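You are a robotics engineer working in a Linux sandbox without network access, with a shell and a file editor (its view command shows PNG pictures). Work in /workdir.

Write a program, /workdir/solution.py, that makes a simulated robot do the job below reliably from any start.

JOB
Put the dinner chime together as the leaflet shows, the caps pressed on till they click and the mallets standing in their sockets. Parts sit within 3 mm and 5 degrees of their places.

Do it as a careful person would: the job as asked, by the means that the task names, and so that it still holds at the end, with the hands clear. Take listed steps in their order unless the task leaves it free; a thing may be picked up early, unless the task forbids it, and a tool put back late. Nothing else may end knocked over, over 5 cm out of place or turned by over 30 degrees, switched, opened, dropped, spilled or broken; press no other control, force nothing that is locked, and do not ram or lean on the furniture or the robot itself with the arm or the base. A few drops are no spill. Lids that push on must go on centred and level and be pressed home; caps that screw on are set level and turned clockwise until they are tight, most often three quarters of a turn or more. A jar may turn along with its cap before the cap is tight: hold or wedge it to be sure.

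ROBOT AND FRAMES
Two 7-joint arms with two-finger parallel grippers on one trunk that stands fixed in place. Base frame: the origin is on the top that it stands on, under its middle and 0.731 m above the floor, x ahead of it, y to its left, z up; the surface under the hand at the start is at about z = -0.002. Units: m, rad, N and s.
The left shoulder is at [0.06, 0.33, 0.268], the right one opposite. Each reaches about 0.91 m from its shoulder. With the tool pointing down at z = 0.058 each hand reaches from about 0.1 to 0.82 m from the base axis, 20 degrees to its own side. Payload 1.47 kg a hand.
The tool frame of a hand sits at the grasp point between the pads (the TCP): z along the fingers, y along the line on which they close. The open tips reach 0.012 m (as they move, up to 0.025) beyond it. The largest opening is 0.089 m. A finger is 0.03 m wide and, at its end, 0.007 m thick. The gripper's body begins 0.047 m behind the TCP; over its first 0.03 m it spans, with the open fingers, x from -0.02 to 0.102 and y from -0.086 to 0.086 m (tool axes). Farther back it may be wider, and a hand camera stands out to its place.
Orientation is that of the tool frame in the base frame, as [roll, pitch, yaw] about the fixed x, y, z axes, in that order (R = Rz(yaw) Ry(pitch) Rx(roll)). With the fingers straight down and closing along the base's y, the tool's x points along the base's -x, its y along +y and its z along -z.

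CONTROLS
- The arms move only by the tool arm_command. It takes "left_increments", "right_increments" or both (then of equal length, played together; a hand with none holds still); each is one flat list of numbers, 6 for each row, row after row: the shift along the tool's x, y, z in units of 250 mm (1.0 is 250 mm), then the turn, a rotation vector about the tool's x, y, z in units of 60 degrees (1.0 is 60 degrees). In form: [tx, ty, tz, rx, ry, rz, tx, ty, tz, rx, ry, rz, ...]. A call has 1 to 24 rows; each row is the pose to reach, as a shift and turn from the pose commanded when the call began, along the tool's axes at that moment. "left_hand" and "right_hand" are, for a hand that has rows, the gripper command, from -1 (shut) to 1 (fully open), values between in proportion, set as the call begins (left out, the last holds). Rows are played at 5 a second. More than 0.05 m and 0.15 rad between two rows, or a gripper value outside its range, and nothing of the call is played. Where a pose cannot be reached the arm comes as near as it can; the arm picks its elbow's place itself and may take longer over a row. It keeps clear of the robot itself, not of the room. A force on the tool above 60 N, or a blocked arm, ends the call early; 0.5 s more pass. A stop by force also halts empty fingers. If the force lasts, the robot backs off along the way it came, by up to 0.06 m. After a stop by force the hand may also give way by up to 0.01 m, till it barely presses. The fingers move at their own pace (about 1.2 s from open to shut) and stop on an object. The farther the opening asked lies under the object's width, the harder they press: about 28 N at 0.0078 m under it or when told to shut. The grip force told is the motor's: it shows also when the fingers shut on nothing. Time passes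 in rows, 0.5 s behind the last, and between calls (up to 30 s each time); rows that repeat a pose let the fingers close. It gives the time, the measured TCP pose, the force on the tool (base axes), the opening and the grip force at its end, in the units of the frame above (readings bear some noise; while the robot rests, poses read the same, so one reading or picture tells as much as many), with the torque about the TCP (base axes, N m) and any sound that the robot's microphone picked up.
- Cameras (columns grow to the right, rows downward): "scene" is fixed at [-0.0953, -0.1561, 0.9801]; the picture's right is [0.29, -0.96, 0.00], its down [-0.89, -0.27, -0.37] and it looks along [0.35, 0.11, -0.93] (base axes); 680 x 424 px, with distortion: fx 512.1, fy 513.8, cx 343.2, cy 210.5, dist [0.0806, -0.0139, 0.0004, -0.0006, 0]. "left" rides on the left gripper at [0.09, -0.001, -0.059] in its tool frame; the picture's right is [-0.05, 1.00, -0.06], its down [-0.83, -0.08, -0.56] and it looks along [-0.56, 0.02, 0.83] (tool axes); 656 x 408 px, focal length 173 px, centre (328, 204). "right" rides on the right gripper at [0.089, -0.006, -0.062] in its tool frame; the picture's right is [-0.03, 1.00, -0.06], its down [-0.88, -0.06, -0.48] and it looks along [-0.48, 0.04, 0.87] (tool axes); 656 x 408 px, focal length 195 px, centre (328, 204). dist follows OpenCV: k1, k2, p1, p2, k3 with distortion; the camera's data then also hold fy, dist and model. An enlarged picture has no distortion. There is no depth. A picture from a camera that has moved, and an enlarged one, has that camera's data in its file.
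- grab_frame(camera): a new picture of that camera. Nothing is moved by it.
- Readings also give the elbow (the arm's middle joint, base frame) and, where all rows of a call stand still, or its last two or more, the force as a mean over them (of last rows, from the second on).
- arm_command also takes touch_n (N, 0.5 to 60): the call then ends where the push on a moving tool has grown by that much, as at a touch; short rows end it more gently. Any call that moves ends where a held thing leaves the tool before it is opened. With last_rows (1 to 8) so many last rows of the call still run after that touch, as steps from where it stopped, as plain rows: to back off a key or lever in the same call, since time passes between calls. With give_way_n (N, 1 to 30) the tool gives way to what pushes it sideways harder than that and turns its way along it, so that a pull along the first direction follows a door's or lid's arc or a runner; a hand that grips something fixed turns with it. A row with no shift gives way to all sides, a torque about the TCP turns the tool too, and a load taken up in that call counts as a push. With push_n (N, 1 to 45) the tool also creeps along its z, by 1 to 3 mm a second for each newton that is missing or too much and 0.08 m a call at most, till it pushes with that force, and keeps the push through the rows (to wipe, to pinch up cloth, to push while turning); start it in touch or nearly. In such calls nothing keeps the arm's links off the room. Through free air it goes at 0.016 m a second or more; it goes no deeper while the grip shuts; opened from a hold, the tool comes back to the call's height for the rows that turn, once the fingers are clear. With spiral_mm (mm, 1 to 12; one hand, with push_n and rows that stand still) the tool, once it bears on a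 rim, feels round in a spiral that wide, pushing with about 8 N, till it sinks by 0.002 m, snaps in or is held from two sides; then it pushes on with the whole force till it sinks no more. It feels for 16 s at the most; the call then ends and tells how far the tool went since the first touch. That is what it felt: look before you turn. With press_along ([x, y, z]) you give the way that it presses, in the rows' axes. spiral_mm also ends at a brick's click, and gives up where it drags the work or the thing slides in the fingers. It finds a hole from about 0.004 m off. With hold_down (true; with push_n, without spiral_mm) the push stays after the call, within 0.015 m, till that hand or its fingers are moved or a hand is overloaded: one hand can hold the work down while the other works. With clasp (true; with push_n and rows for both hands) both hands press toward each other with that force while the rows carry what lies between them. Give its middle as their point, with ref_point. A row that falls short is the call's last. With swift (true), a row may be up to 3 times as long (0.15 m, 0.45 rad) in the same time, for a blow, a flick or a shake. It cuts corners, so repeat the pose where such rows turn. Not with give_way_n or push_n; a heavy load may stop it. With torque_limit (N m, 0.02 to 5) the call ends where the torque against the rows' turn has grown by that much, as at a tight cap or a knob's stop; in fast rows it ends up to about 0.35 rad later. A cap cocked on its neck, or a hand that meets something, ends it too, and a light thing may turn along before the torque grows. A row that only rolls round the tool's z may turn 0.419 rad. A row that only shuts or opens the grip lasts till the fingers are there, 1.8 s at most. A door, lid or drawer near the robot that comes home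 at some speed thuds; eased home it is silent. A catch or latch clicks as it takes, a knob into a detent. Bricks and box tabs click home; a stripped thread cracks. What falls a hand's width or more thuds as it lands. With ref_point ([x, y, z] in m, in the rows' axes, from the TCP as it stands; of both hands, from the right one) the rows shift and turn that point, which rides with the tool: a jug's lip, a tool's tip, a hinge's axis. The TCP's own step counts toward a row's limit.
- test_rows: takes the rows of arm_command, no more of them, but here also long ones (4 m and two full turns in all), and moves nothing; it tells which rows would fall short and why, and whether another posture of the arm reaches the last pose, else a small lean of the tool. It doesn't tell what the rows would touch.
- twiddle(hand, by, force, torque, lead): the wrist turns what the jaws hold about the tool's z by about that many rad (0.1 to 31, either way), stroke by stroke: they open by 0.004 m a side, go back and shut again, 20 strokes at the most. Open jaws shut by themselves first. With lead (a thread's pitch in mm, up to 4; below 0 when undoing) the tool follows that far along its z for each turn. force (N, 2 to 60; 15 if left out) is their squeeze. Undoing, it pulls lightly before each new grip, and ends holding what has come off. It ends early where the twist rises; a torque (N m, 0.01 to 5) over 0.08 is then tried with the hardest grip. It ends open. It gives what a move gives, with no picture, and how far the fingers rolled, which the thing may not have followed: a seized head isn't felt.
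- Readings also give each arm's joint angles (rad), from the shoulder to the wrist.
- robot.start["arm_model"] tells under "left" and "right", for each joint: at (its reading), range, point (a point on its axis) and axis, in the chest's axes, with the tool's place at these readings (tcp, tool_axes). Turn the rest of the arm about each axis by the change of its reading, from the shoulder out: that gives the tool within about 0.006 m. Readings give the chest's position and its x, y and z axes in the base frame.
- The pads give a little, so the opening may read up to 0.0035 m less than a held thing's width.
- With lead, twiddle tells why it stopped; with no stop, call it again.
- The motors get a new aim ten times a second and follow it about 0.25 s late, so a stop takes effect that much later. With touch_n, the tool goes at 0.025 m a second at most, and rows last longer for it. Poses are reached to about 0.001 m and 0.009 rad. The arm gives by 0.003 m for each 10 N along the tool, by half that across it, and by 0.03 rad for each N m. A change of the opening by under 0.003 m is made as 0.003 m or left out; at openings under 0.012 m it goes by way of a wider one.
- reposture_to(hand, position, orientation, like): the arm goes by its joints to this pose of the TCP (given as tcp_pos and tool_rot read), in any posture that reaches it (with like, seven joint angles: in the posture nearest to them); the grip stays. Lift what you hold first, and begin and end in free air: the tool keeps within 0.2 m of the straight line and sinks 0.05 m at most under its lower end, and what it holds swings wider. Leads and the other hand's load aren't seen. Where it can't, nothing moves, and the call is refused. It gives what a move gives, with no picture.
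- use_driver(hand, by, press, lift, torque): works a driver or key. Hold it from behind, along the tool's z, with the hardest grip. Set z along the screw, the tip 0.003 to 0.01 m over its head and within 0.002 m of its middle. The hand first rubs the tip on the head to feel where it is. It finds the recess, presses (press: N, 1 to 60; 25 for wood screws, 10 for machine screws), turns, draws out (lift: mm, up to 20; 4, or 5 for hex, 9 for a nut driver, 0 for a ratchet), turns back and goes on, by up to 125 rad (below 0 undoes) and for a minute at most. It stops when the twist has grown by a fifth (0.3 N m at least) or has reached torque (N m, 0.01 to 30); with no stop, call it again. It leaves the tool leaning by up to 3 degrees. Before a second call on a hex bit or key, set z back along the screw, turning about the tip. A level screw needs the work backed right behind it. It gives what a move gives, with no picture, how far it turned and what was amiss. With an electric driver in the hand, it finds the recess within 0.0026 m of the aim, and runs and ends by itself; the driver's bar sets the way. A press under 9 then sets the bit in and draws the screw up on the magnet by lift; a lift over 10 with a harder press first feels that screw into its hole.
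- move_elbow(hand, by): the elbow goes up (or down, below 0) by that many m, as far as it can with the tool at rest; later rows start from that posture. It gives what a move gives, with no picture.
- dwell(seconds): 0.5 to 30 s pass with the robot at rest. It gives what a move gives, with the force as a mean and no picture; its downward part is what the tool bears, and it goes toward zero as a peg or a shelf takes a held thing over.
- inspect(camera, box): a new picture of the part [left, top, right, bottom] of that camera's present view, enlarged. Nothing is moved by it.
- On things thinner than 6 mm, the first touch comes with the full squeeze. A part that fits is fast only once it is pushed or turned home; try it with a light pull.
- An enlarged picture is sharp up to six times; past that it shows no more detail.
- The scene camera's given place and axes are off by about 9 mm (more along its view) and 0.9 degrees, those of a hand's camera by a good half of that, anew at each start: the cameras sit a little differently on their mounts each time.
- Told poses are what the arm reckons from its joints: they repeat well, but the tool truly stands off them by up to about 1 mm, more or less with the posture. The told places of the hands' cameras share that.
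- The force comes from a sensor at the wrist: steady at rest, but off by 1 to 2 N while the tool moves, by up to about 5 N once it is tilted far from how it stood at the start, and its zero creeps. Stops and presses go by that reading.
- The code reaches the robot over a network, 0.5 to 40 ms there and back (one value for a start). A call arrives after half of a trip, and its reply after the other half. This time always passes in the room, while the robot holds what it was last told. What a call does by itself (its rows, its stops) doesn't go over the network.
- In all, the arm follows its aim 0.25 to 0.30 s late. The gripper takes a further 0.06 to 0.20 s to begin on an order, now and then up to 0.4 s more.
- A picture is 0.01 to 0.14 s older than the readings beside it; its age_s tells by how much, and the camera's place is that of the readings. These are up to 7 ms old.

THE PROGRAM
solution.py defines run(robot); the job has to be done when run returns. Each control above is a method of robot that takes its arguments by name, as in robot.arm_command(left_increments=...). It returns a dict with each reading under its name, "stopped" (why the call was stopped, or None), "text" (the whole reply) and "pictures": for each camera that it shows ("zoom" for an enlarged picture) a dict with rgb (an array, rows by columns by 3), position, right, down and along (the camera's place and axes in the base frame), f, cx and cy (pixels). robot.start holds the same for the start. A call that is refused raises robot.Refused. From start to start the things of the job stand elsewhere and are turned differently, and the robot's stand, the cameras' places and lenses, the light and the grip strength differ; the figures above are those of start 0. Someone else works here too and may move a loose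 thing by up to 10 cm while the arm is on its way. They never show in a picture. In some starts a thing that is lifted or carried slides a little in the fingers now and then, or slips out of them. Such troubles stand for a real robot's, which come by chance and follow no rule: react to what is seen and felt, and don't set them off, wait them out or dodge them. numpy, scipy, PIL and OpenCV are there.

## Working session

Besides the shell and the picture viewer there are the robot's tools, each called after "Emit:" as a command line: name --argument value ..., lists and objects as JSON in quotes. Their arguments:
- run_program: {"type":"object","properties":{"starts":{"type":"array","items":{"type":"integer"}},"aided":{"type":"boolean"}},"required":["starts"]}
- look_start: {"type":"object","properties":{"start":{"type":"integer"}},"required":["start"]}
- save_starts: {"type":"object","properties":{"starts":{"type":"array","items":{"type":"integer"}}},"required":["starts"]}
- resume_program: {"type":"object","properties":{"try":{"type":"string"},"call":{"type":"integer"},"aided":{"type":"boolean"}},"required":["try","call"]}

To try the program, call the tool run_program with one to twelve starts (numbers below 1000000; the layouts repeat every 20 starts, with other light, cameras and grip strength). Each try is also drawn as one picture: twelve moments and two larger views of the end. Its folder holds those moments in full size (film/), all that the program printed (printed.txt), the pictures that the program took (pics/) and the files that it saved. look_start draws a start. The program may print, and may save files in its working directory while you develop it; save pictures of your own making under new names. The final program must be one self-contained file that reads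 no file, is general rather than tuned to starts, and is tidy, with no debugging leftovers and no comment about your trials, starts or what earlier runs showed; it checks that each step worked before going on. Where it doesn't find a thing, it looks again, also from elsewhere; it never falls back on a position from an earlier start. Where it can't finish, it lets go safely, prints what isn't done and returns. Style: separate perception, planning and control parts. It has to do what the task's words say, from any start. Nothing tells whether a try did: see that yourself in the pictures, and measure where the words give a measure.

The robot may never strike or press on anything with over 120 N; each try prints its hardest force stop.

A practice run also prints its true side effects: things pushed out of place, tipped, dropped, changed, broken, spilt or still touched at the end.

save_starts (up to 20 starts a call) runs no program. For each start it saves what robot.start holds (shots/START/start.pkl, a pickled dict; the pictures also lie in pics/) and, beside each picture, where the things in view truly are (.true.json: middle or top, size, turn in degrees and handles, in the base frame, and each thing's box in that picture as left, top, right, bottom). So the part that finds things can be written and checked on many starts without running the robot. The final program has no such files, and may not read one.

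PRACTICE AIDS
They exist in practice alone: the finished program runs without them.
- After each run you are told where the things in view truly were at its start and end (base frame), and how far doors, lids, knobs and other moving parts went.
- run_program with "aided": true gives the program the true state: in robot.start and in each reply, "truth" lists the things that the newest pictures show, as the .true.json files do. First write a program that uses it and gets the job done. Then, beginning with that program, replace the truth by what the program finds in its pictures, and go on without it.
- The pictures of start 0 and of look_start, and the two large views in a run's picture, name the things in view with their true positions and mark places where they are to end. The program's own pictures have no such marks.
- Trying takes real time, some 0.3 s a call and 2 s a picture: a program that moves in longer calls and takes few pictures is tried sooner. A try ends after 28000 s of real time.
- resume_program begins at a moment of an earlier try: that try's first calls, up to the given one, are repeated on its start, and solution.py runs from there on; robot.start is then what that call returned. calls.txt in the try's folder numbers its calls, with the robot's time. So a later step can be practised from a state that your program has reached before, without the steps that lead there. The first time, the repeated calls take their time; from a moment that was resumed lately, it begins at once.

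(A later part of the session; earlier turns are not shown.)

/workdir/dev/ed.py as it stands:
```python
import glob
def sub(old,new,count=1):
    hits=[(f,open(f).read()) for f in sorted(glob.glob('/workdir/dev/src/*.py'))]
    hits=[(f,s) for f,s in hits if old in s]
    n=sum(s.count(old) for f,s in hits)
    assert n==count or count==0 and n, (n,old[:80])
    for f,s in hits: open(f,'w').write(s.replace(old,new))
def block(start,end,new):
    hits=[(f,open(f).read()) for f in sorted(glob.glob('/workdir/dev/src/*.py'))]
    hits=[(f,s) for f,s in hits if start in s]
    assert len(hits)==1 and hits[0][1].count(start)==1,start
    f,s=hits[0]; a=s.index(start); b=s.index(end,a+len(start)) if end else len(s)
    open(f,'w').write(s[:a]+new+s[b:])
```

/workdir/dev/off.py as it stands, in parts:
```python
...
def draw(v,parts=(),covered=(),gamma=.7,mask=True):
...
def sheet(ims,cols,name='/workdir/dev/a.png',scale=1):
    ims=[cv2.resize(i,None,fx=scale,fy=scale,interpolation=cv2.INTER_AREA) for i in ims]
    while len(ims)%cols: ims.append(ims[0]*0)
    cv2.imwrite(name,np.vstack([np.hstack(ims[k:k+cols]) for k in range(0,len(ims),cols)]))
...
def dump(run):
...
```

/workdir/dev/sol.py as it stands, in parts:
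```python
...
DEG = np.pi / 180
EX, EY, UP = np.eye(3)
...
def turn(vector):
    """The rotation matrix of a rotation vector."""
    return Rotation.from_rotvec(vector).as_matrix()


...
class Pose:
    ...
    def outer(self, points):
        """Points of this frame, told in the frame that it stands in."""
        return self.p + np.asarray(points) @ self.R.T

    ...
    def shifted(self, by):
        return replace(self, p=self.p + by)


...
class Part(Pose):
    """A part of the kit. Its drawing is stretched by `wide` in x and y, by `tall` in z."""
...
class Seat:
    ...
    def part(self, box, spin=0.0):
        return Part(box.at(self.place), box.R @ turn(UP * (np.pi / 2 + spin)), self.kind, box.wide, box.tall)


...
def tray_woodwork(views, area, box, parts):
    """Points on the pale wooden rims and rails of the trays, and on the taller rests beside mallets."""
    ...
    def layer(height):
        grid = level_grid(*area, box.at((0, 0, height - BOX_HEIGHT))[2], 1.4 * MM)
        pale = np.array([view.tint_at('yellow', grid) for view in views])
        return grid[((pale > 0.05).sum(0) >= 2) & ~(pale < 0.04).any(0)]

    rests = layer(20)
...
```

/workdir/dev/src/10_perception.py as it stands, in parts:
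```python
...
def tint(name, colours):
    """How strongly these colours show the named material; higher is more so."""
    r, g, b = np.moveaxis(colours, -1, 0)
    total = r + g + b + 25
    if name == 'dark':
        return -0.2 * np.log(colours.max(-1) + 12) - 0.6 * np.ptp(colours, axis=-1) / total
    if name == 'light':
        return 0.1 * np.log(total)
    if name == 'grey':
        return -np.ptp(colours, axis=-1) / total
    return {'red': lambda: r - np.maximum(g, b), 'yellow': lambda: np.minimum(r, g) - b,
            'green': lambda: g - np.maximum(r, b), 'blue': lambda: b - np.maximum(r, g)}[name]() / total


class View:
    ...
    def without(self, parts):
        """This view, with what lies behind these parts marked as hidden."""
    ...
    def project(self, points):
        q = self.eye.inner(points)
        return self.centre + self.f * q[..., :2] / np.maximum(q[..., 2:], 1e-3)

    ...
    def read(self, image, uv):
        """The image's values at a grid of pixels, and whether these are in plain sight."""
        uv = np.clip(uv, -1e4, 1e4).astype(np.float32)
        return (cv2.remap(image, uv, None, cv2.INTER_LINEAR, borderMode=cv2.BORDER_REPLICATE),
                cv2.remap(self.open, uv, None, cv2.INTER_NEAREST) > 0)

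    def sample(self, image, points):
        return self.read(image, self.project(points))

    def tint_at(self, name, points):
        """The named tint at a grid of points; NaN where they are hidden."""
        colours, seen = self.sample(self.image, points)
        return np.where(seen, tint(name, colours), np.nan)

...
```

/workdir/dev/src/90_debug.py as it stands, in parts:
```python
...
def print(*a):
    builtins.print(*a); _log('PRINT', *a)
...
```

Emit:
run_program --starts '[11,13,14,15,16,18,19,7]' --aided true

```text
start 11: the program ran to its end; ended at 698 s after 462 calls; force stops 0; side effects: none; picture: runs/023_start11/film.png
truly, at the start (base frame, m): chime box middle [0.24, 0.022, 0.031], turned 159.0 degrees; red spot tone bar middle [0.256, 0.33, 0.017], turned -83.0 degrees; yellow spot tone bar middle [0.262, 0.286, 0.017], turned 97.0 degrees; green spot tone bar middle [0.252, 0.386, 0.017], turned 104.0 degrees; blue spot tone bar middle [0.267, 0.242, 0.017], turned -83.0 degrees; chime mallet middle [0.291, -0.231, 0.02], turned -87.0 degrees; chime mallet middle [0.294, -0.286, 0.02], turned -87.0 degrees; bar cap middle [0.278, -0.113, 0.007], turned 71.0 degrees; bar cap middle [0.207, -0.185, 0.013], turned -30.0 degrees; bar cap middle [0.169, -0.15, 0.007], turned -64.0 degrees; bar cap middle [0.369, -0.184, 0.013], turned 39.0 degrees; leaflet middle [0.51, -0.027, 0.129], turned -83.0 degrees; mallet tray middle [0.297, -0.232, 0.01], turned -87.0 degrees; yellow t-shirt middle [0.435, -0.424, 0.033], its own corners (two of the hem, then the upper outer ends) [[0.427, -0.351, 0.005], [0.438, -0.418, 0.005], [0.346, -0.475, 0.005], [0.503, -0.37, 0.005]], the middle of its top edge [0.418, -0.503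, 0.008], 20% lying open; clothes basket middle [0.426, -0.422, 0.039], turned -177.0 degrees; bar tray middle [0.259, 0.308, 0.007], turned -83.0 degrees
truly, at the end (base frame, m): chime box middle [0.241, 0.023, 0.031], turned 160.0 degrees; red spot tone bar middle [0.326, -0.008, 0.048], turned 159.0 degrees; yellow spot tone bar middle [0.276, 0.01, 0.048], turned -21.0 degrees; green spot tone bar middle [0.228, 0.028, 0.048], turned -20.0 degrees; blue spot tone bar middle [0.179, 0.046, 0.048], turned 160.0 degrees; chime mallet middle [0.125, 0.001, 0.085], turned 28.0 degrees; chime mallet middle [0.154, 0.077, 0.085], turned 133.0 degrees; bar cap middle [0.166, 0.011, 0.061], turned 140.0 degrees; bar cap middle [0.213, -0.011, 0.061], turned -40.0 degrees; bar cap middle [0.26, -0.034, 0.061], turned -93.0 degrees; bar cap middle [0.307, -0.058, 0.061], turned 48.0 degrees; yellow t-shirt middle [0.435, -0.424, 0.033], its own corners (two of the hem, then the upper outer ends) [[0.427, -0.351, 0.005], [0.438, -0.418, 0.005], [0.346, -0.475, 0.005], [0.503, -0.37, 0.005]], the middle of its top edge [0.418, -0.503, 0.008], 20% lying open; clothes basket middle [0.426, -0.422, 0.039], turned -177.0 degrees; bar tray middle [0.259, 0.308, 0.007], turned -83.0 degrees; mallet tray middle [0.297, -0.232, 0.01], turned -87.0 degrees
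The chime is put together.
clock 698 calls 462 views 120 cpu 39

start 13: the program ran to its end; ended at 915 s after 575 calls; force stops 0; side effects: none; picture: runs/023_start13/film.png
truly, at the start (base frame, m): chime box middle [0.287, 0.021, 0.028], turned 74.0 degrees; red spot tone bar middle [0.399, 0.364, 0.015], turned 73.0 degrees; yellow spot tone bar middle [0.376, 0.271, 0.015], turned 76.0 degrees; green spot tone bar middle [0.366, 0.22, 0.015], turned 81.0 degrees; blue spot tone bar middle [0.385, 0.312, 0.015], turned 77.0 degrees; chime mallet middle [0.291, -0.238, 0.016], turned -95.0 degrees; chime mallet middle [0.287, -0.289, 0.016], turned -95.0 degrees; bar cap middle [0.267, -0.133, 0.004], turned -43.0 degrees; bar cap middle [0.173, -0.18, 0.004], turned 168.0 degrees; bar cap middle [0.176, -0.112, 0.004], turned -7.0 degrees; bar cap middle [0.368, -0.207, 0.01], turned 166.0 degrees; leaflet middle [0.557, -0.011, 0.118], turned -97.0 degrees; bar tray middle [0.381, 0.291, 0.005], turned -103.0 degrees; mallet tray middle [0.297, -0.239, 0.007], turned -95.0 degrees; yellow t-shirt middle [0.397, -0.467, 0.031], its own corners (two of the hem, then the upper outer ends) [[0.401, -0.393, 0.003], [0.401, -0.461, 0.003], [0.3, -0.503, 0.002], [0.475, -0.424, 0.002]], the middle of its top edge [0.366, -0.543, 0.006], 20% lying open; clothes basket middle [0.388, -0.463, 0.036], turned 173.0 degrees
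truly, at the end (base frame, m): chime box middle [0.287, 0.022, 0.028], turned 74.0 degrees; red spot tone bar middle [0.263, -0.059, 0.045], turned 74.0 degrees; yellow spot tone bar middle [0.277, -0.013, 0.045], turned 74.0 degrees; green spot tone bar middle [0.29, 0.034, 0.045], turned -106.0 degrees; blue spot tone bar middle [0.303, 0.081, 0.045], turned 74.0 degrees; chime mallet middle [0.331, 0.107, 0.081], turned 38.0 degrees; chime mallet middle [0.26, 0.124, 0.081], turned -42.0 degrees; bar cap middle [0.271, 0.09, 0.057], turned -19.0 degrees; bar cap middle [0.217, -0.045, 0.057], turned 152.0 degrees; bar cap middle [0.236, 0.0, 0.057], turned 16.0 degrees; bar cap middle [0.254, 0.045, 0.057], turned -151.0 degrees; yellow t-shirt middle [0.397, -0.467, 0.031], its own corners (two of the hem, then the upper outer ends) [[0.401, -0.393, 0.003], [0.401, -0.461, 0.003], [0.3, -0.503, 0.002], [0.475, -0.424, 0.002]], the middle of its top edge [0.366, -0.543, 0.006], 20% lying open; clothes basket middle [0.388, -0.463, 0.036], turned 173.0 degrees; bar tray middle [0.381, 0.289, 0.005], turned -103.0 degrees; mallet tray middle [0.298, -0.238, 0.007], turned -95.0 degrees
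While fitting the green bar: it has slipped out of the fingers.
While fitting the green bar: the fingers did not get round it.
While fitting the cap of the blue bar: the fingers did not get round it.
While fitting the cap of the blue bar: the fingers did not get round it.
While fitting the cap of the blue bar: the fingers did not get round it.
While fitting the cap of the blue bar: the fingers did not get round it.
The chime is put together.
clock 915 calls 575 views 143 cpu 60

start 14: the program ran to its end; ended at 673 s after 443 calls; force stops 0; side effects: none; picture: runs/023_start14/film.png
truly, at the start (base frame, m): chime box middle [0.276, -0.057, 0.029], turned -101.0 degrees; red spot tone bar middle [0.395, 0.14, 0.013], turned -97.0 degrees; yellow spot tone bar middle [0.418, 0.2, 0.013], turned 79.0 degrees; green spot tone bar middle [0.404, 0.316, 0.013], turned 83.0 degrees; blue spot tone bar middle [0.404, 0.257, 0.013], turned 73.0 degrees; chime mallet middle [0.344, -0.39, 0.013], turned -97.0 degrees; chime mallet middle [0.337, -0.444, 0.013], turned -97.0 degrees; bar cap middle [0.325, -0.338, 0.007], turned -118.0 degrees; bar cap middle [0.207, -0.273, 0.001], turned 135.0 degrees; bar cap middle [0.269, -0.339, 0.007], turned -152.0 degrees; bar cap middle [0.416, -0.358, 0.007], turned 20.0 degrees; mallet tray middle [0.351, -0.392, 0.004], turned -97.0 degrees; leaflet middle [0.632, -0.173, 0.129], turned -102.0 degrees; bar tray middle [0.412, 0.236, 0.001], turned -101.0 degrees
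truly, at the end (base frame, m): chime box middle [0.277, -0.057, 0.029], turned -101.0 degrees; red spot tone bar middle [0.294, 0.03, 0.048], turned -101.0 degrees; yellow spot tone bar middle [0.284, -0.021, 0.048], turned 79.0 degrees; green spot tone bar middle [0.275, -0.071, 0.048], turned 79.0 degrees; blue spot tone bar middle [0.264, -0.122, 0.048], turned 79.0 degrees; chime mallet middle [0.241, -0.15, 0.089], turned -117.0 degrees; chime mallet middle [0.318, -0.165, 0.089], turned 41.0 degrees; bar cap middle [0.3, -0.129, 0.062], turned -68.0 degrees; bar cap middle [0.329, -0.029, 0.062], turned 104.0 degrees; bar cap middle [0.314, -0.079, 0.062], turned -80.0 degrees; bar cap middle [0.345, 0.021, 0.062], turned 69.0 degrees; mallet tray middle [0.351, -0.392, 0.004], turned -97.0 degrees; bar tray middle [0.412, 0.236, 0.001], turned -101.0 degrees; yellow t-shirt middle [0.47, -0.657, 0.032], its own corners (two of the hem, then the upper outer ends) [[0.473, -0.572, -0.001], [0.474, -0.65, -0.001], [0.359, -0.699, -0.001], [0.558, -0.607, -0.001]], the middle of its top edge [0.436, -0.744, 0.003], 21% lying open; clothes basket middle [0.46, -0.653, 0.034], turned 174.0 degrees; leaflet middle [0.632, -0.173, 0.129], turned -102.0 degrees
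The chime is put together.
clock 673 calls 443 views 112 cpu 34

start 15: the program ran to its end; ended at 688 s after 462 calls; force stops 0; side effects: none; picture: runs/023_start15/film.png
truly, at the start (base frame, m): chime box middle [0.287, -0.051, 0.029], turned -79.0 degrees; red spot tone bar middle [0.256, 0.187, 0.014], turned -89.0 degrees; yellow spot tone bar middle [0.253, 0.289, 0.014], turned 95.0 degrees; green spot tone bar middle [0.26, 0.14, 0.014], turned -83.0 degrees; blue spot tone bar middle [0.255, 0.24, 0.014], turned 96.0 degrees; chime mallet middle [0.298, -0.335, 0.016], turned -84.0 degrees; chime mallet middle [0.303, -0.386, 0.016], turned -84.0 degrees; bar cap middle [0.207, -0.211, 0.004], turned -96.0 degrees; bar cap middle [0.315, -0.192, 0.004], turned 3.0 degrees; bar cap middle [0.147, -0.29, 0.004], turned 96.0 degrees; bar cap middle [0.355, -0.266, 0.01], turned -113.0 degrees; leaflet middle [0.505, 0.007, 0.126], turned -84.0 degrees; mallet tray middle [0.304, -0.335, 0.007], turned -84.0 degrees; bar tray middle [0.254, 0.211, 0.004], turned -85.0 degrees; yellow t-shirt middle [0.441, -0.546, 0.031], its own corners (two of the hem, then the upper outer ends) [[0.431, -0.472, 0.002], [0.444, -0.539, 0.002], [0.352, -0.6, 0.002], [0.51, -0.488, 0.002]], the middle of its top edge [0.426, -0.626, 0.006], 20% lying open; clothes basket middle [0.432, -0.544, 0.034], turned -175.0 degrees
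truly, at the end (base frame, m): chime box middle [0.287, -0.051, 0.029], turned -79.0 degrees; red spot tone bar middle [0.272, 0.032, 0.046], turned -80.0 degrees; yellow spot tone bar middle [0.282, -0.015, 0.046], turned -79.0 degrees; green spot tone bar middle [0.291, -0.064, 0.046], turned -80.0 degrees; blue spot tone bar middle [0.3, -0.112, 0.046], turned 100.0 degrees; chime mallet middle [0.36, -0.131, 0.082], turned -5.0 degrees; chime mallet middle [0.285, -0.145, 0.082], turned 17.0 degrees; bar cap middle [0.321, 0.042, 0.058], turned 15.0 degrees; bar cap middle [0.333, -0.106, 0.058], turned 13.0 degrees; bar cap middle [0.324, -0.008, 0.058], turned -14.0 degrees; bar cap middle [0.328, -0.057, 0.058], turned -102.0 degrees; mallet tray middle [0.304, -0.334, 0.007], turned -84.0 degrees; yellow t-shirt middle [0.441, -0.546, 0.031], its own corners (two of the hem, then the upper outer ends) [[0.431, -0.472, 0.002], [0.444, -0.539, 0.002], [0.352, -0.6, 0.002], [0.51, -0.488, 0.002]], the middle of its top edge [0.426, -0.626, 0.006], 20% lying open; clothes basket middle [0.432, -0.544, 0.034], turned -175.0 degrees; bar tray middle [0.254, 0.211, 0.004], turned -85.0 degrees
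The chime is put together.
clock 688 calls 462 views 108 cpu 33

start 16: the program ran to its end; ended at 708 s after 461 calls; force stops 0; side effects: none; picture: runs/023_start16/film.png
truly, at the start (base frame, m): chime box middle [0.179, 0.064, 0.031], turned 106.0 degrees; red spot tone bar middle [0.248, 0.313, 0.015], turned 88.0 degrees; yellow spot tone bar middle [0.267, 0.363, 0.015], turned 85.0 degrees; green spot tone bar middle [0.272, 0.42, 0.015], turned -84.0 degrees; blue spot tone bar middle [0.268, 0.265, 0.015], turned 88.0 degrees; chime mallet middle [0.236, -0.215, 0.017], turned -101.0 degrees; chime mallet middle [0.236, -0.249, 0.017], turned -104.0 degrees; bar cap middle [0.091, -0.21, 0.006], turned -157.0 degrees; bar cap middle [0.097, -0.128, 0.006], turned 90.0 degrees; bar cap middle [0.268, -0.16, 0.011], turned -23.0 degrees; bar cap middle [0.339, -0.186, 0.011], turned 163.0 degrees; leaflet middle [0.501, 0.074, 0.134], turned -92.0 degrees; bar tray middle [0.27, 0.342, 0.005], turned -92.0 degrees; mallet tray middle [0.254, -0.201, 0.008], turned -104.0 degrees; yellow t-shirt middle [0.359, -0.441, 0.033], its own corners (two of the hem, then the upper outer ends) [[0.359, -0.364, 0.003], [0.363, -0.434, 0.003], [0.262, -0.484, 0.003], [0.436, -0.392, 0.003]], the middle of its top edge [0.334, -0.52, 0.007], 20% lying open; clothes basket middle [0.35, -0.438, 0.035], turned 177.0 degrees
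truly, at the end (base frame, m): chime box middle [0.179, 0.064, 0.031], turned 106.0 degrees; red spot tone bar middle [0.201, -0.018, 0.049], turned 106.0 degrees; yellow spot tone bar middle [0.189, 0.029, 0.049], turned 106.0 degrees; green spot tone bar middle [0.175, 0.076, 0.049], turned -74.0 degrees; blue spot tone bar middle [0.163, 0.123, 0.049], turned 106.0 degrees; chime mallet middle [0.172, 0.159, 0.087], turned 83.0 degrees; chime mallet middle [0.1, 0.139, 0.087], turned 41.0 degrees; bar cap middle [0.147, 0.018, 0.062], turned 178.0 degrees; bar cap middle [0.154, -0.03, 0.062], turned -15.0 degrees; bar cap middle [0.129, 0.114, 0.062], turned 13.0 degrees; bar cap middle [0.138, 0.066, 0.062], turned 40.0 degrees; yellow t-shirt middle [0.359, -0.441, 0.033], its own corners (two of the hem, then the upper outer ends) [[0.359, -0.364, 0.003], [0.363, -0.434, 0.003], [0.262, -0.484, 0.003], [0.436, -0.392, 0.003]], the middle of its top edge [0.334, -0.52, 0.007], 20% lying open; clothes basket middle [0.35, -0.438, 0.035], turned 177.0 degrees; bar tray middle [0.27, 0.342, 0.005], turned -92.0 degrees; mallet tray middle [0.254, -0.201, 0.008], turned -104.0 degrees; leaflet middle [0.501, 0.074, 0.134], turned -92.0 degrees
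The chime is put together.
clock 708 calls 461 views 113 cpu 35

start 18: the program ran to its end; ended at 670 s after 440 calls; force stops 0; side effects: none; picture: runs/023_start18/film.png
truly, at the start (base frame, m): chime box middle [0.281, -0.009, 0.03], turned -167.0 degrees; red spot tone bar middle [0.356, 0.339, 0.01], turned 84.0 degrees; yellow spot tone bar middle [0.346, 0.238, 0.01], turned 84.0 degrees; green spot tone bar middle [0.34, 0.187, 0.01], turned 84.0 degrees; blue spot tone bar middle [0.351, 0.288, 0.01], turned -98.0 degrees; chime mallet middle [0.39, -0.337, 0.013], turned 5.0 degrees; chime mallet middle [0.452, -0.331, 0.013], turned 5.0 degrees; bar cap middle [0.31, -0.393, 0.006], turned 62.0 degrees; bar cap middle [0.254, -0.312, 0.0], turned 102.0 degrees; bar cap middle [0.228, -0.194, 0.0], turned 132.0 degrees; bar cap middle [0.303, -0.255, 0.006], turned -2.0 degrees; mallet tray middle [0.39, -0.329, 0.003], turned 5.0 degrees; leaflet middle [0.603, 0.0, 0.133], turned -85.0 degrees; bar tray middle [0.348, 0.263, -0.002], turned -96.0 degrees; yellow t-shirt middle [0.562, -0.568, 0.029], its own corners (two of the hem, then the upper outer ends) [[0.55, -0.485, -0.003], [0.565, -0.56, -0.003], [0.463, -0.629, -0.004], [0.638, -0.503, -0.004]], the middle of its top edge [0.546, -0.658, 0.001], 21% lying open; clothes basket middle [0.552, -0.565, 0.034], turned -175.0 degrees
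truly, at the end (base frame, m): chime box middle [0.281, -0.009, 0.03], turned -167.0 degrees; red spot tone bar middle [0.379, 0.014, 0.05], turned 13.0 degrees; yellow spot tone bar middle [0.322, 0.0, 0.05], turned 13.0 degrees; green spot tone bar middle [0.266, -0.012, 0.05], turned 13.0 degrees; blue spot tone bar middle [0.21, -0.026, 0.05], turned -166.0 degrees; chime mallet middle [0.186, -0.099, 0.096], turned 38.0 degrees; chime mallet middle [0.166, -0.011, 0.096], turned 117.0 degrees; bar cap middle [0.219, -0.066, 0.066], turned 145.0 degrees; bar cap middle [0.393, -0.042, 0.066], turned 127.0 degrees; bar cap middle [0.335, -0.049, 0.066], turned 114.0 degrees; bar cap middle [0.277, -0.057, 0.066], turned 20.0 degrees; mallet tray middle [0.39, -0.329, 0.003], turned 5.0 degrees; bar tray middle [0.348, 0.263, -0.002], turned -96.0 degrees; yellow t-shirt middle [0.562, -0.568, 0.029], its own corners (two of the hem, then the upper outer ends) [[0.55, -0.485, -0.003], [0.565, -0.56, -0.003], [0.463, -0.629, -0.004], [0.638, -0.503, -0.004]], the middle of its top edge [0.546, -0.658, 0.001], 21% lying open; clothes basket middle [0.552, -0.565, 0.034], turned -175.0 degrees
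The chime is put together.
clock 670 calls 440 views 108 cpu 33

start 19: the program ran to its end; ended at 674 s after 438 calls; force stops 0; side effects: none; picture: runs/023_start19/film.png
truly, at the start (base frame, m): chime box middle [0.272, -0.062, 0.029], turned 6.0 degrees; red spot tone bar middle [0.421, 0.198, 0.011], turned -98.0 degrees; yellow spot tone bar middle [0.418, 0.133, 0.011], turned 92.0 degrees; green spot tone bar middle [0.396, 0.315, 0.011], turned 87.0 degrees; blue spot tone bar middle [0.411, 0.252, 0.011], turned -94.0 degrees; chime mallet middle [0.346, -0.394, 0.011], turned -4.0 degrees; chime mallet middle [0.404, -0.398, 0.011], turned -4.0 degrees; bar cap middle [0.338, -0.285, 0.005], turned -25.0 degrees; bar cap middle [0.279, -0.422, 0.005], turned 2.0 degrees; bar cap middle [0.256, -0.489, 0.005], turned -57.0 degrees; bar cap middle [0.306, -0.275, 0.005], turned 63.0 degrees; mallet tray middle [0.347, -0.386, 0.001], turned -4.0 degrees; bar tray middle [0.411, 0.225, -0.002], turned -90.0 degrees; leaflet middle [0.625, -0.207, 0.14], turned -89.0 degrees; yellow t-shirt middle [0.48, -0.654, 0.029], its own corners (two of the hem, then the upper outer ends) [[0.482, -0.569, -0.004], [0.485, -0.647, -0.004], [0.371, -0.699, -0.004], [0.567, -0.601, -0.004]], the middle of its top edge [0.45, -0.742, 0.0], 20% lying open
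truly, at the end (base frame, m): chime box middle [0.272, -0.062, 0.029], turned 6.0 degrees; red spot tone bar middle [0.178, -0.071, 0.05], turned -174.0 degrees; yellow spot tone bar middle [0.233, -0.066, 0.05], turned 6.0 degrees; green spot tone bar middle [0.287, -0.059, 0.05], turned 6.0 degrees; blue spot tone bar middle [0.342, -0.054, 0.05], turned -174.0 degrees; chime mallet middle [0.379, -0.071, 0.095], turned -19.0 degrees; chime mallet middle [0.369, 0.015, 0.095], turned 22.0 degrees; bar cap middle [0.172, -0.017, 0.065], turned 91.0 degrees; bar cap middle [0.282, -0.017, 0.065], turned 77.0 degrees; bar cap middle [0.337, -0.016, 0.065], turned 20.0 degrees; bar cap middle [0.227, -0.017, 0.065], turned 119.0 degrees; mallet tray middle [0.347, -0.386, 0.001], turned -4.0 degrees; bar tray middle [0.411, 0.225, -0.002], turned -90.0 degrees; yellow t-shirt middle [0.48, -0.654, 0.029], its own corners (two of the hem, then the upper outer ends) [[0.482, -0.569, -0.004], [0.485, -0.647, -0.004], [0.371, -0.699, -0.004], [0.567, -0.601, -0.004]], the middle of its top edge [0.45, -0.742, 0.0], 20% lying open; clothes basket middle [0.471, -0.65, 0.032], turned 176.0 degrees; leaflet middle [0.625, -0.207, 0.14], turned -89.0 degrees
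The chime is put together.
clock 674 calls 438 views 108 cpu 36

start 7: the program ran to its end; ended at 704 s after 456 calls; force stops 0; side effects: none; picture: runs/023_start7/film.png
truly, at the start (base frame, m): chime box middle [0.211, -0.009, 0.028], turned 48.0 degrees; red spot tone bar middle [0.268, 0.25, 0.01], turned 93.0 degrees; yellow spot tone bar middle [0.264, 0.368, 0.01], turned 94.0 degrees; green spot tone bar middle [0.271, 0.199, 0.01], turned 93.0 degrees; blue spot tone bar middle [0.265, 0.302, 0.01], turned 93.0 degrees; chime mallet middle [0.26, -0.256, 0.012], turned -90.0 degrees; chime mallet middle [0.261, -0.308, 0.012], turned -90.0 degrees; bar cap middle [0.136, -0.196, 0.001], turned -100.0 degrees; bar cap middle [0.257, -0.183, 0.006], turned 45.0 degrees; bar cap middle [0.135, -0.157, 0.001], turned -158.0 degrees; bar cap middle [0.348, -0.217, 0.006], turned 145.0 degrees; leaflet middle [0.495, -0.025, 0.124], turned -91.0 degrees; mallet tray middle [0.267, -0.256, 0.003], turned -90.0 degrees; yellow t-shirt middle [0.397, -0.475, 0.026], its own corners (two of the hem, then the upper outer ends) [[0.392, -0.401, -0.002], [0.4, -0.469, -0.002], [0.305, -0.522, -0.002], [0.468, -0.423, -0.002]], the middle of its top edge [0.376, -0.554, 0.001], 20% lying open; clothes basket middle [0.388, -0.472, 0.031], turned -180.0 degrees; bar tray middle [0.267, 0.276, -0.001], turned -87.0 degrees
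truly, at the end (base frame, m): chime box middle [0.211, -0.009, 0.028], turned 48.0 degrees; red spot tone bar middle [0.153, -0.073, 0.047], turned 48.0 degrees; yellow spot tone bar middle [0.186, -0.037, 0.047], turned 48.0 degrees; green spot tone bar middle [0.219, 0.0, 0.047], turned -132.0 degrees; blue spot tone bar middle [0.252, 0.037, 0.047], turned 48.0 degrees; chime mallet middle [0.289, 0.048, 0.089], turned 18.0 degrees; chime mallet middle [0.23, 0.101, 0.089], turned 38.0 degrees; bar cap middle [0.154, -0.007, 0.061], turned -104.0 degrees; bar cap middle [0.227, 0.061, 0.061], turned 82.0 degrees; bar cap middle [0.117, -0.039, 0.061], turned -179.0 degrees; bar cap middle [0.191, 0.027, 0.061], turned -154.0 degrees; yellow t-shirt middle [0.397, -0.475, 0.026], its own corners (two of the hem, then the upper outer ends) [[0.392, -0.401, -0.002], [0.4, -0.469, -0.002], [0.305, -0.522, -0.002], [0.468, -0.423, -0.002]], the middle of its top edge [0.376, -0.554, 0.001], 20% lying open; clothes basket middle [0.388, -0.472, 0.031], turned -180.0 degrees; bar tray middle [0.267, 0.276, -0.001], turned -87.0 degrees; mallet tray middle [0.267, -0.256, 0.003], turned -90.0 degrees
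The chime is put together.
clock 704 calls 456 views 108 cpu 37
```

```bash
cd /workdir/dev && cp -r src src_v2 && python rep.py '023_*' 12; grep -v "short:" ../runs/023_start13/log.txt | sed 's/  */ /g; s/ q\[.*//' | cut -c1-150 | grep -B6 "did not get round" | grep -v "feel False of-[5-9]"
```

```text
== 023_start7
looks per seat [1, 1, 1, 1, 1, 1, 1, 1, 1, 1]
== 023_start11
c359 v97 choose right cost31.2 rank0 [ 276.8 -114.2 30.4] h-120 tilt15 roll0 top139
c433 v113 choose right cost35.4 rank0 [ 311.3 -277.5 41. ] h-4 tilt37 roll-20 top151
c459 v119 sits True mallet m0.54 at[125.6 0.8 10.4] err[ 0.2 -0.6 -1.6] tilt0.4/0 off [ 0. -0. -1.8]
looks per seat [1, 2, 1, 1, 1, 1, 1, 1, 1, 1]
== 023_start13
c70 v22 UNWOUND right
c171 v50 fitting the green bar: it has slipped out of the fingers.
c187 v56 choose left cost137.8 rank0 [348. 140.9 25.6] h163 tilt-0 roll1 top114
c194 v57 fitting the green bar: the fingers did not get round it.
c202 v60 picked False
c204 v60 choose left cost36.9 rank0 [318.3 171.9 29. ] h73 tilt0 roll0 top113
c210 v60 NUDGED
c400 v102 fitting the cap of the blue bar: the fingers did not get round it.
c438 v113 picked False
c447 v113 NUDGED
c489 v123 UNWOUND right
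c529 v131 choose right cost46.3 rank1 [199.3 78.2 142.2] h39 tilt-50 roll-0 top166
looks per seat [1, 1, 2, 1, 1, 1, 2, 1, 1, 1]
== 023_start14
c166 v51 held green m1.00 at[274.8 -71.5 82.5] err[ 0.8 -0.5 -0.6] tilt0.1/0 dyaw0.3 moved [0.3 0.2 3.6] [ 0. -0.1 -0.2] w29.6/29.8
looks per seat [1, 1, 2, 1, 1, 1, 1, 1, 1, 2]
== 023_start15
c274 v71 choose right cost75.2 rank18 [ 162.5 -281.3 28. ] h-150 tilt-15 roll0 top151
looks per seat [1, 1, 1, 1, 1, 1, 1, 1, 1, 1]
== 023_start16
c75 v22 UNWOUND right
c414 v101 choose right cost115.4 rank3 [162.1 90.8 139.9] h143 tilt-58 roll-0 top173
looks per seat [1, 1, 1, 1, 2, 1, 1, 1, 1, 1]
== 023_start18
c429 v104 UNWOUND right
looks per seat [1, 1, 1, 1, 1, 1, 1, 1, 1, 1]
== 023_start19
c399 v98 UNWOUND right
looks per seat [1, 1, 1, 1, 1, 1, 1, 1, 1, 1]
 277.4 c186 v56 examine green m0.99 at[347.8 140.6 4.4] err[-0.2 -0.5 -0.2] tilt1.0/180 dyaw0.4
 277.4 c186 v56 tight 118.0
 277.4 c187 v56 choose left cost137.8 rank0 [348. 140.9 25.6] h163 tilt-0 roll1 top114
 290.4 c191 v56 feel False of-48.2 z65.6 w40.0 F[ 0.1 -0.2 -0.1]
 290.4 c192 v57 hover True green m0.99 at[348.1 140.7 4.4] err[ 0.1 -0.3 -0.2] tilt1.0/180 dyaw0.5
 292.1 c193 v57 feel True of-40.0 z59.9 w40.0 F[0. 0.1 0.7]
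 293.2 c194 v57 PRINT While fitting the green bar: the fingers did not get round it.
--
 591.4 c393 v101 examine cap m0.96 at[ 266.5 -133.2 4.3] err[-0.5 -0.2 0.3] tilt0.2/0
 591.4 c393 v101 tight 0.0
 591.4 c394 v101 choose right cost4.7 rank0 [ 266.5 -133.2 25.7] h-105 tilt0 roll0 top125
 603.9 c398 v102 hover True cap m0.91 at[ 266.4 -133.8 4.3] err[-0.6 -0.8 0.3] tilt0.2/0
 608.3 c399 v102 feel True of-40.0 z33.7 w28.8 F[ 0.3 -0.4 0.9]
 609.5 c400 v102 PRINT While fitting the cap of the blue bar: the fingers did not get round it.
--
 616.8 c407 v105 examine cap m0.97 at[ 266.7 -133.3 4.6] err[-0.3 -0.3 0.6] tilt0.0/0
 616.8 c407 v105 tight 0.3
 616.8 c408 v105 choose right cost14.4 rank0 [ 266.7 -133.3 26.1] h75 tilt0 roll0 top125
 631.8 c413 v106 hover True cap m0.92 at[ 266.4 -133.1 4.6] err[-0.6 -0.1 0.6] tilt0.0/0
 637.0 c414 v106 feel True of-40.0 z33.6 w28.8 F[ 0.4 -0.3 1. ]
 638.2 c415 v106 PRINT While fitting the cap of the blue bar: the fingers did not get round it.
--
 648.5 c424 v109 examine cap m0.99 at[ 266.5 -133.6 4.5] err[-0.5 -0.6 0.5] tilt0.2/0
 648.5 c424 v109 tight 2.9
 648.5 c425 v109 choose right cost12.3 rank0 [ 267.4 -134.5 28.4] h135 tilt-15 roll0 top126
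 658.0 c428 v110 hover True cap m0.95 at[ 266.4 -133.1 4.5] err[-0.6 -0.1 0.5] tilt0.2/0
 662.3 c429 v110 feel True of-40.0 z36.9 w28.8 F[ 0.8 -0.3 0.7]
 663.5 c430 v110 PRINT While fitting the cap of the blue bar: the fingers did not get round it.
--
 703.8 c454 v116 examine cap m0.95 at[ 267.5 -129.6 4.6] err[ 0.5 -0.6 0.6] tilt0.3/0
 703.8 c454 v116 tight 0.0
 703.8 c455 v116 choose right cost3.8 rank0 [ 267.5 -129.6 26. ] h-105 tilt0 roll0 top126
 715.0 c459 v117 hover True cap m0.89 at[ 267.4 -129.9 4.6] err[ 0.4 -0.9 0.6] tilt0.3/0
 719.5 c460 v117 feel True of-40.0 z33.5 w28.8 F[ 0.5 -0.5 0.8]
 720.7 c461 v117 PRINT While fitting the cap of the blue bar: the fingers did not get round it.
```

```bash
cd /workdir/dev && cat > t30.py <<'EOF'
from off import *
d,cams,V=dump('023_start13')
vs=[V[99],V[100],V[101]]; L=[Part(**p) for p in d['views'][102]['loose']]; cap=[p for p in L if p.kind=='cap'][0]
v=vs[0]; area=np.array([cap.p[:2]-.038,cap.p[:2]+.038])
w=tray_woodwork(vs,area,v.box,L+[s.part(v.box) for s in v.filled]); print(len(w), v.camera.white)
ims=[]
for v in vs:
    im=draw(v,[cap])
    for q in v.project(w).round().astype(int): cv2.circle(im,tuple(map(int,q)),1,(0,0,255))
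    ims.append(im)
for v in vs: ims.append(cv2.applyColorMap(np.clip(tint('yellow',v.image)/.1*255,0,255).astype(np.uint8),cv2.COLORMAP_JET))
sheet(ims,3,scale=.6)
EOF
python t30.py
```

```text
2 [0.998 1.081 0.921]
```

View /workdir/dev/a.png

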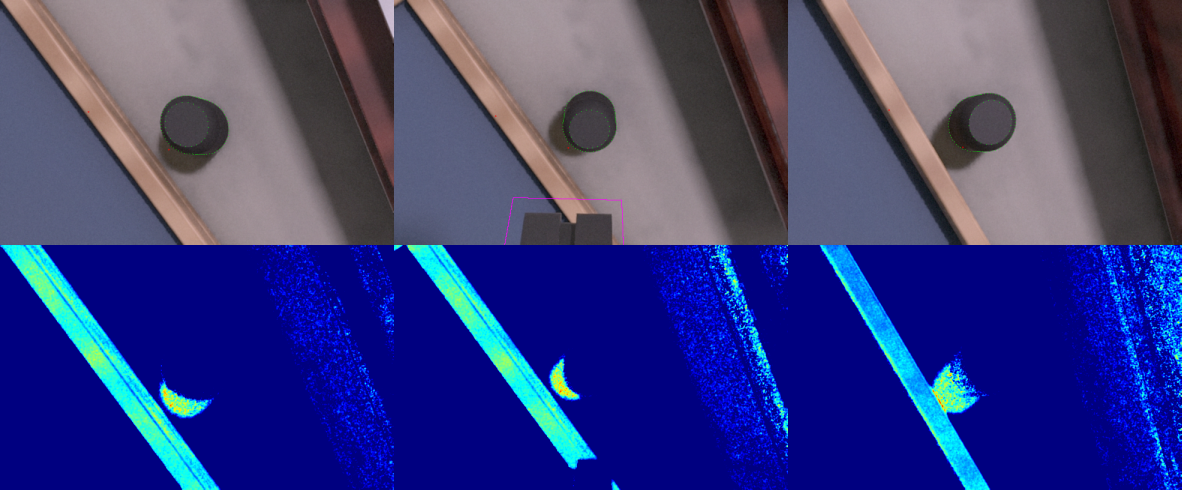

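```bash
cd /workdir/dev && cat > t31.py <<'EOF'
from off import *
import re
F={'yellow':lambda r,g,b:np.minimum(r,g)-b,'r-b':lambda r,g,b:r-b,'mix':lambda r,g,b:.6*r+.4*g-b}
for run in sorted(glob.glob('/workdir/runs/02[023]_*'))+sorted(glob.glob('/workdir/runs/01[078]_*')):
    run=run.split('/')[-1]
    try: d,cams,V=dump(run)
    except Exception: continue
    ks=[int(m[1])-j for m in re.finditer(r' v(\d+) examine (?!None)',open(f'../runs/{run}/log.txt').read()) for j in range(3)][:36]
    W={n:[] for n in F}; T={n:[] for n in F}
    for k in ks:
        try: v=V[k]
        except Exception: break
        for t in v.truth or []:
            if 'tray' not in t['name']: continue
            P=Pose(np.array(t['centre']),turn(UP*t['yaw']*DEG)); sx,sy,sz=np.array(t['size'])/2
            def ring(m,z):
                s=np.linspace(-1,1,60)
                return P.outer(np.concatenate([np.column_stack([s*(sx+m),np.full(60,g*(sy+m)),np.full(60,z)]) for g in (1,-1)]+[np.column_stack([np.full(60,g*(sx+m)),s*(sy+m),np.full(60,z)]) for g in (1,-1)]))
            vv=v.without([v.box,v.box.shifted(-UP*.04)]+[Part(**p) for p in d['views'][k].get('loose',[])])
            for D,pts in ((W,ring(-.0025,-sz+.012*v.box.tall)),(T,ring(.02,-sz))):
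                c,seen=vv.sample(v.image,pts[None]); c=c[seen]
                if len(c)>12:
                    for n,f in F.items(): D[n].append(np.median(f(*c.T)/(c.sum(1)+25)))
    if W['yellow'] and T['yellow']: print(run.ljust(12),' | '.join(f'{n} wood {min(W[n]):.3f} {np.median(W[n]):.3f} table {np.median(T[n]):.3f} {max(T[n]):.3f}' for n in F))
EOF
python t31.py
```

```text
020_start1   yellow wood 0.062 0.098 table -0.011 0.007 | r-b wood 0.142 0.182 table 0.009 0.016 | mix wood 0.110 0.148 table 0.001 0.013
020_start8   yellow wood 0.076 0.118 table -0.004 0.024 | r-b wood 0.156 0.181 table 0.022 0.035 | mix wood 0.124 0.151 table 0.012 0.031
022_start10  yellow wood 0.071 0.098 table 0.027 0.033 | r-b wood 0.139 0.162 table 0.027 0.035 | mix wood 0.113 0.133 table 0.028 0.036
022_start11  yellow wood 0.070 0.097 table -0.000 0.008 | r-b wood 0.143 0.172 table 0.011 0.016 | mix wood 0.115 0.139 table 0.008 0.014
022_start12  yellow wood 0.097 0.131 table -0.005 0.040 | r-b wood 0.156 0.197 table 0.001 0.047 | mix wood 0.132 0.170 table -0.002 0.044
022_start9   yellow wood 0.057 0.093 table -0.020 -0.004 | r-b wood 0.103 0.141 table -0.020 0.003 | mix wood 0.085 0.122 table -0.018 0.001
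023_start11  yellow wood 0.070 0.098 table -0.000 0.008 | r-b wood 0.140 0.166 table 0.010 0.015 | mix wood 0.116 0.141 table 0.007 0.015
023_start13  yellow wood 0.029 0.044 table -0.017 0.003 | r-b wood 0.113 0.133 table 0.012 0.023 | mix wood 0.082 0.098 table 0.002 0.012
023_start14  yellow wood 0.134 0.147 table 0.030 0.041 | r-b wood 0.194 0.213 table 0.030 0.041 | mix wood 0.171 0.188 table 0.031 0.044
023_start15  yellow wood 0.070 0.099 table -0.003 0.006 | r-b wood 0.106 0.133 table -0.003 0.006 | mix wood 0.094 0.119 table 0.003 0.018
023_start16  yellow wood 0.066 0.083 table -0.031 -0.017 | r-b wood 0.110 0.139 table -0.029 -0.017 | mix wood 0.093 0.118 table -0.029 -0.016
023_start18  yellow wood 0.076 0.090 table -0.006 -0.004 | r-b wood 0.119 0.138 table -0.006 -0.004 | mix wood 0.102 0.119 table -0.004 0.001
023_start19  yellow wood 0.078 0.110 table -0.009 0.011 | r-b wood 0.131 0.168 table -0.009 0.011 | mix wood 0.109 0.146 table -0.006 0.022
023_start7   yellow wood 0.040 0.060 table -0.016 -0.001 | r-b wood 0.109 0.145 table -0.002 0.011 | mix wood 0.081 0.111 table -0.007 0.006
010_start1   yellow wood -0.017 0.092 table -0.003 0.003 | r-b wood -0.017 0.170 table 0.007 0.015 | mix wood -0.012 0.138 table 0.005 0.010
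010_start2   yellow wood 0.095 0.115 table 0.008 0.013 | r-b wood 0.154 0.182 table 0.028 0.035 | mix wood 0.130 0.155 table 0.019 0.026
010_start3   yellow wood 0.024 0.105 table -0.007 0.084 | r-b wood 0.070 0.187 table -0.003 0.137 | mix wood 0.051 0.157 table -0.002 0.116
010_start4   yellow wood 0.069 0.098 table -0.019 0.000 | r-b wood 0.131 0.163 table -0.005 0.002 | mix wood 0.107 0.138 table -0.010 0.001
010_start5   yellow wood 0.040 0.051 table -0.013 -0.000 | r-b wood 0.099 0.136 table 0.005 0.010 | mix wood 0.079 0.102 table -0.001 0.003
010_start6   yellow wood 0.053 0.070 table -0.016 0.001 | r-b wood 0.118 0.141 table -0.009 0.009 | mix wood 0.092 0.111 table -0.008 0.002
017_start1   yellow wood 0.065 0.095 table -0.001 0.008 | r-b wood 0.130 0.176 table 0.011 0.016 | mix wood 0.105 0.144 table 0.007 0.012
017_start2   yellow wood 0.093 0.109 table 0.007 0.012 | r-b wood 0.154 0.180 table 0.026 0.033 | mix wood 0.128 0.152 table 0.019 0.025
017_start4   yellow wood 0.087 0.108 table -0.020 -0.012 | r-b wood 0.132 0.169 table -0.003 -0.001 | mix wood 0.114 0.144 table -0.010 -0.008
017_start5   yellow wood 0.042 0.061 table -0.016 -0.009 | r-b wood 0.132 0.154 table 0.004 0.006 | mix wood 0.099 0.119 table -0.004 -0.000
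018_start1   yellow wood 0.081 0.094 table -0.014 0.007 | r-b wood 0.158 0.177 table 0.004 0.014 | mix wood 0.126 0.144 table -0.003 0.010
018_start6   yellow wood 0.061 0.091 table -0.005 0.003 | r-b wood 0.105 0.158 table -0.002 0.010 | mix wood 0.088 0.130 table -0.000 0.004
018_start8   yellow wood 0.073 0.093 table -0.008 0.023 | r-b wood 0.152 0.177 table 0.020 0.032 | mix wood 0.120 0.143 table 0.009 0.028
```

```bash
cd /workdir/dev && cat > e31.py <<'EOF'
from ed import *
sub('''            'green': lambda: g - np.maximum(r, b), 'blue': lambda: b - np.maximum(r, g)}[name]() / total''',
'''            'green': lambda: g - np.maximum(r, b), 'blue': lambda: b - np.maximum(r, g),
            'warm': lambda: r - b}[name]() / total''')
sub('''        pale = np.array([view.tint_at('yellow', grid) for view in views])
        return grid[((pale > 0.05).sum(0) >= 2) & ~(pale < 0.04).any(0)]
''','''        warmth = np.array([view.without([box]).tint_at('warm', grid) for view in views])
        return grid[((warmth > 0.08).sum(0) >= 2) & ~(warmth < 0.065).any(0)]
''')
EOF
python e31.py; grep -h "sits" ../runs/02[0-3]_*/log.txt | awk '{print $5,$6,$7}' | sort -k3 | head -14 | tr '\n' ';'; cat > t30.py <<'EOF'
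from off import *
d,cams,V=dump('023_start11')
vs=[V[117],V[118],V[119]]; v=vs[0]; S=[s.part(v.box) for s in v.filled if s.kind=='mallet']
ims=[draw(v,S) for v in vs]
d,cams,V=dump('023_start13')
vs=[V[99],V[100],V[101]]; L=[Part(**p) for p in d['views'][102]['loose']]; cap=[p for p in L if p.kind=='cap'][0]
v=vs[0]; area=np.array([cap.p[:2]-.038,cap.p[:2]+.038])
w=tray_woodwork(vs,area,v.box,L+[s.part(v.box) for s in v.filled])
im=draw(v,[cap])
for q in v.project(w).round().astype(int): cv2.circle(im,tuple(map(int,q)),1,(0,0,255))
sheet(ims+[im],2,scale=.9)
EOF
python t30.py
```

```text
True mallet m0.54;True mallet m0.63;True mallet m0.63;True mallet m0.65;True mallet m0.66;True mallet m0.67;True mallet m0.68;True mallet m0.68;True mallet m0.68;True mallet m0.68;True mallet m0.69;True mallet m0.69;True mallet m0.69;True mallet m0.69;
```

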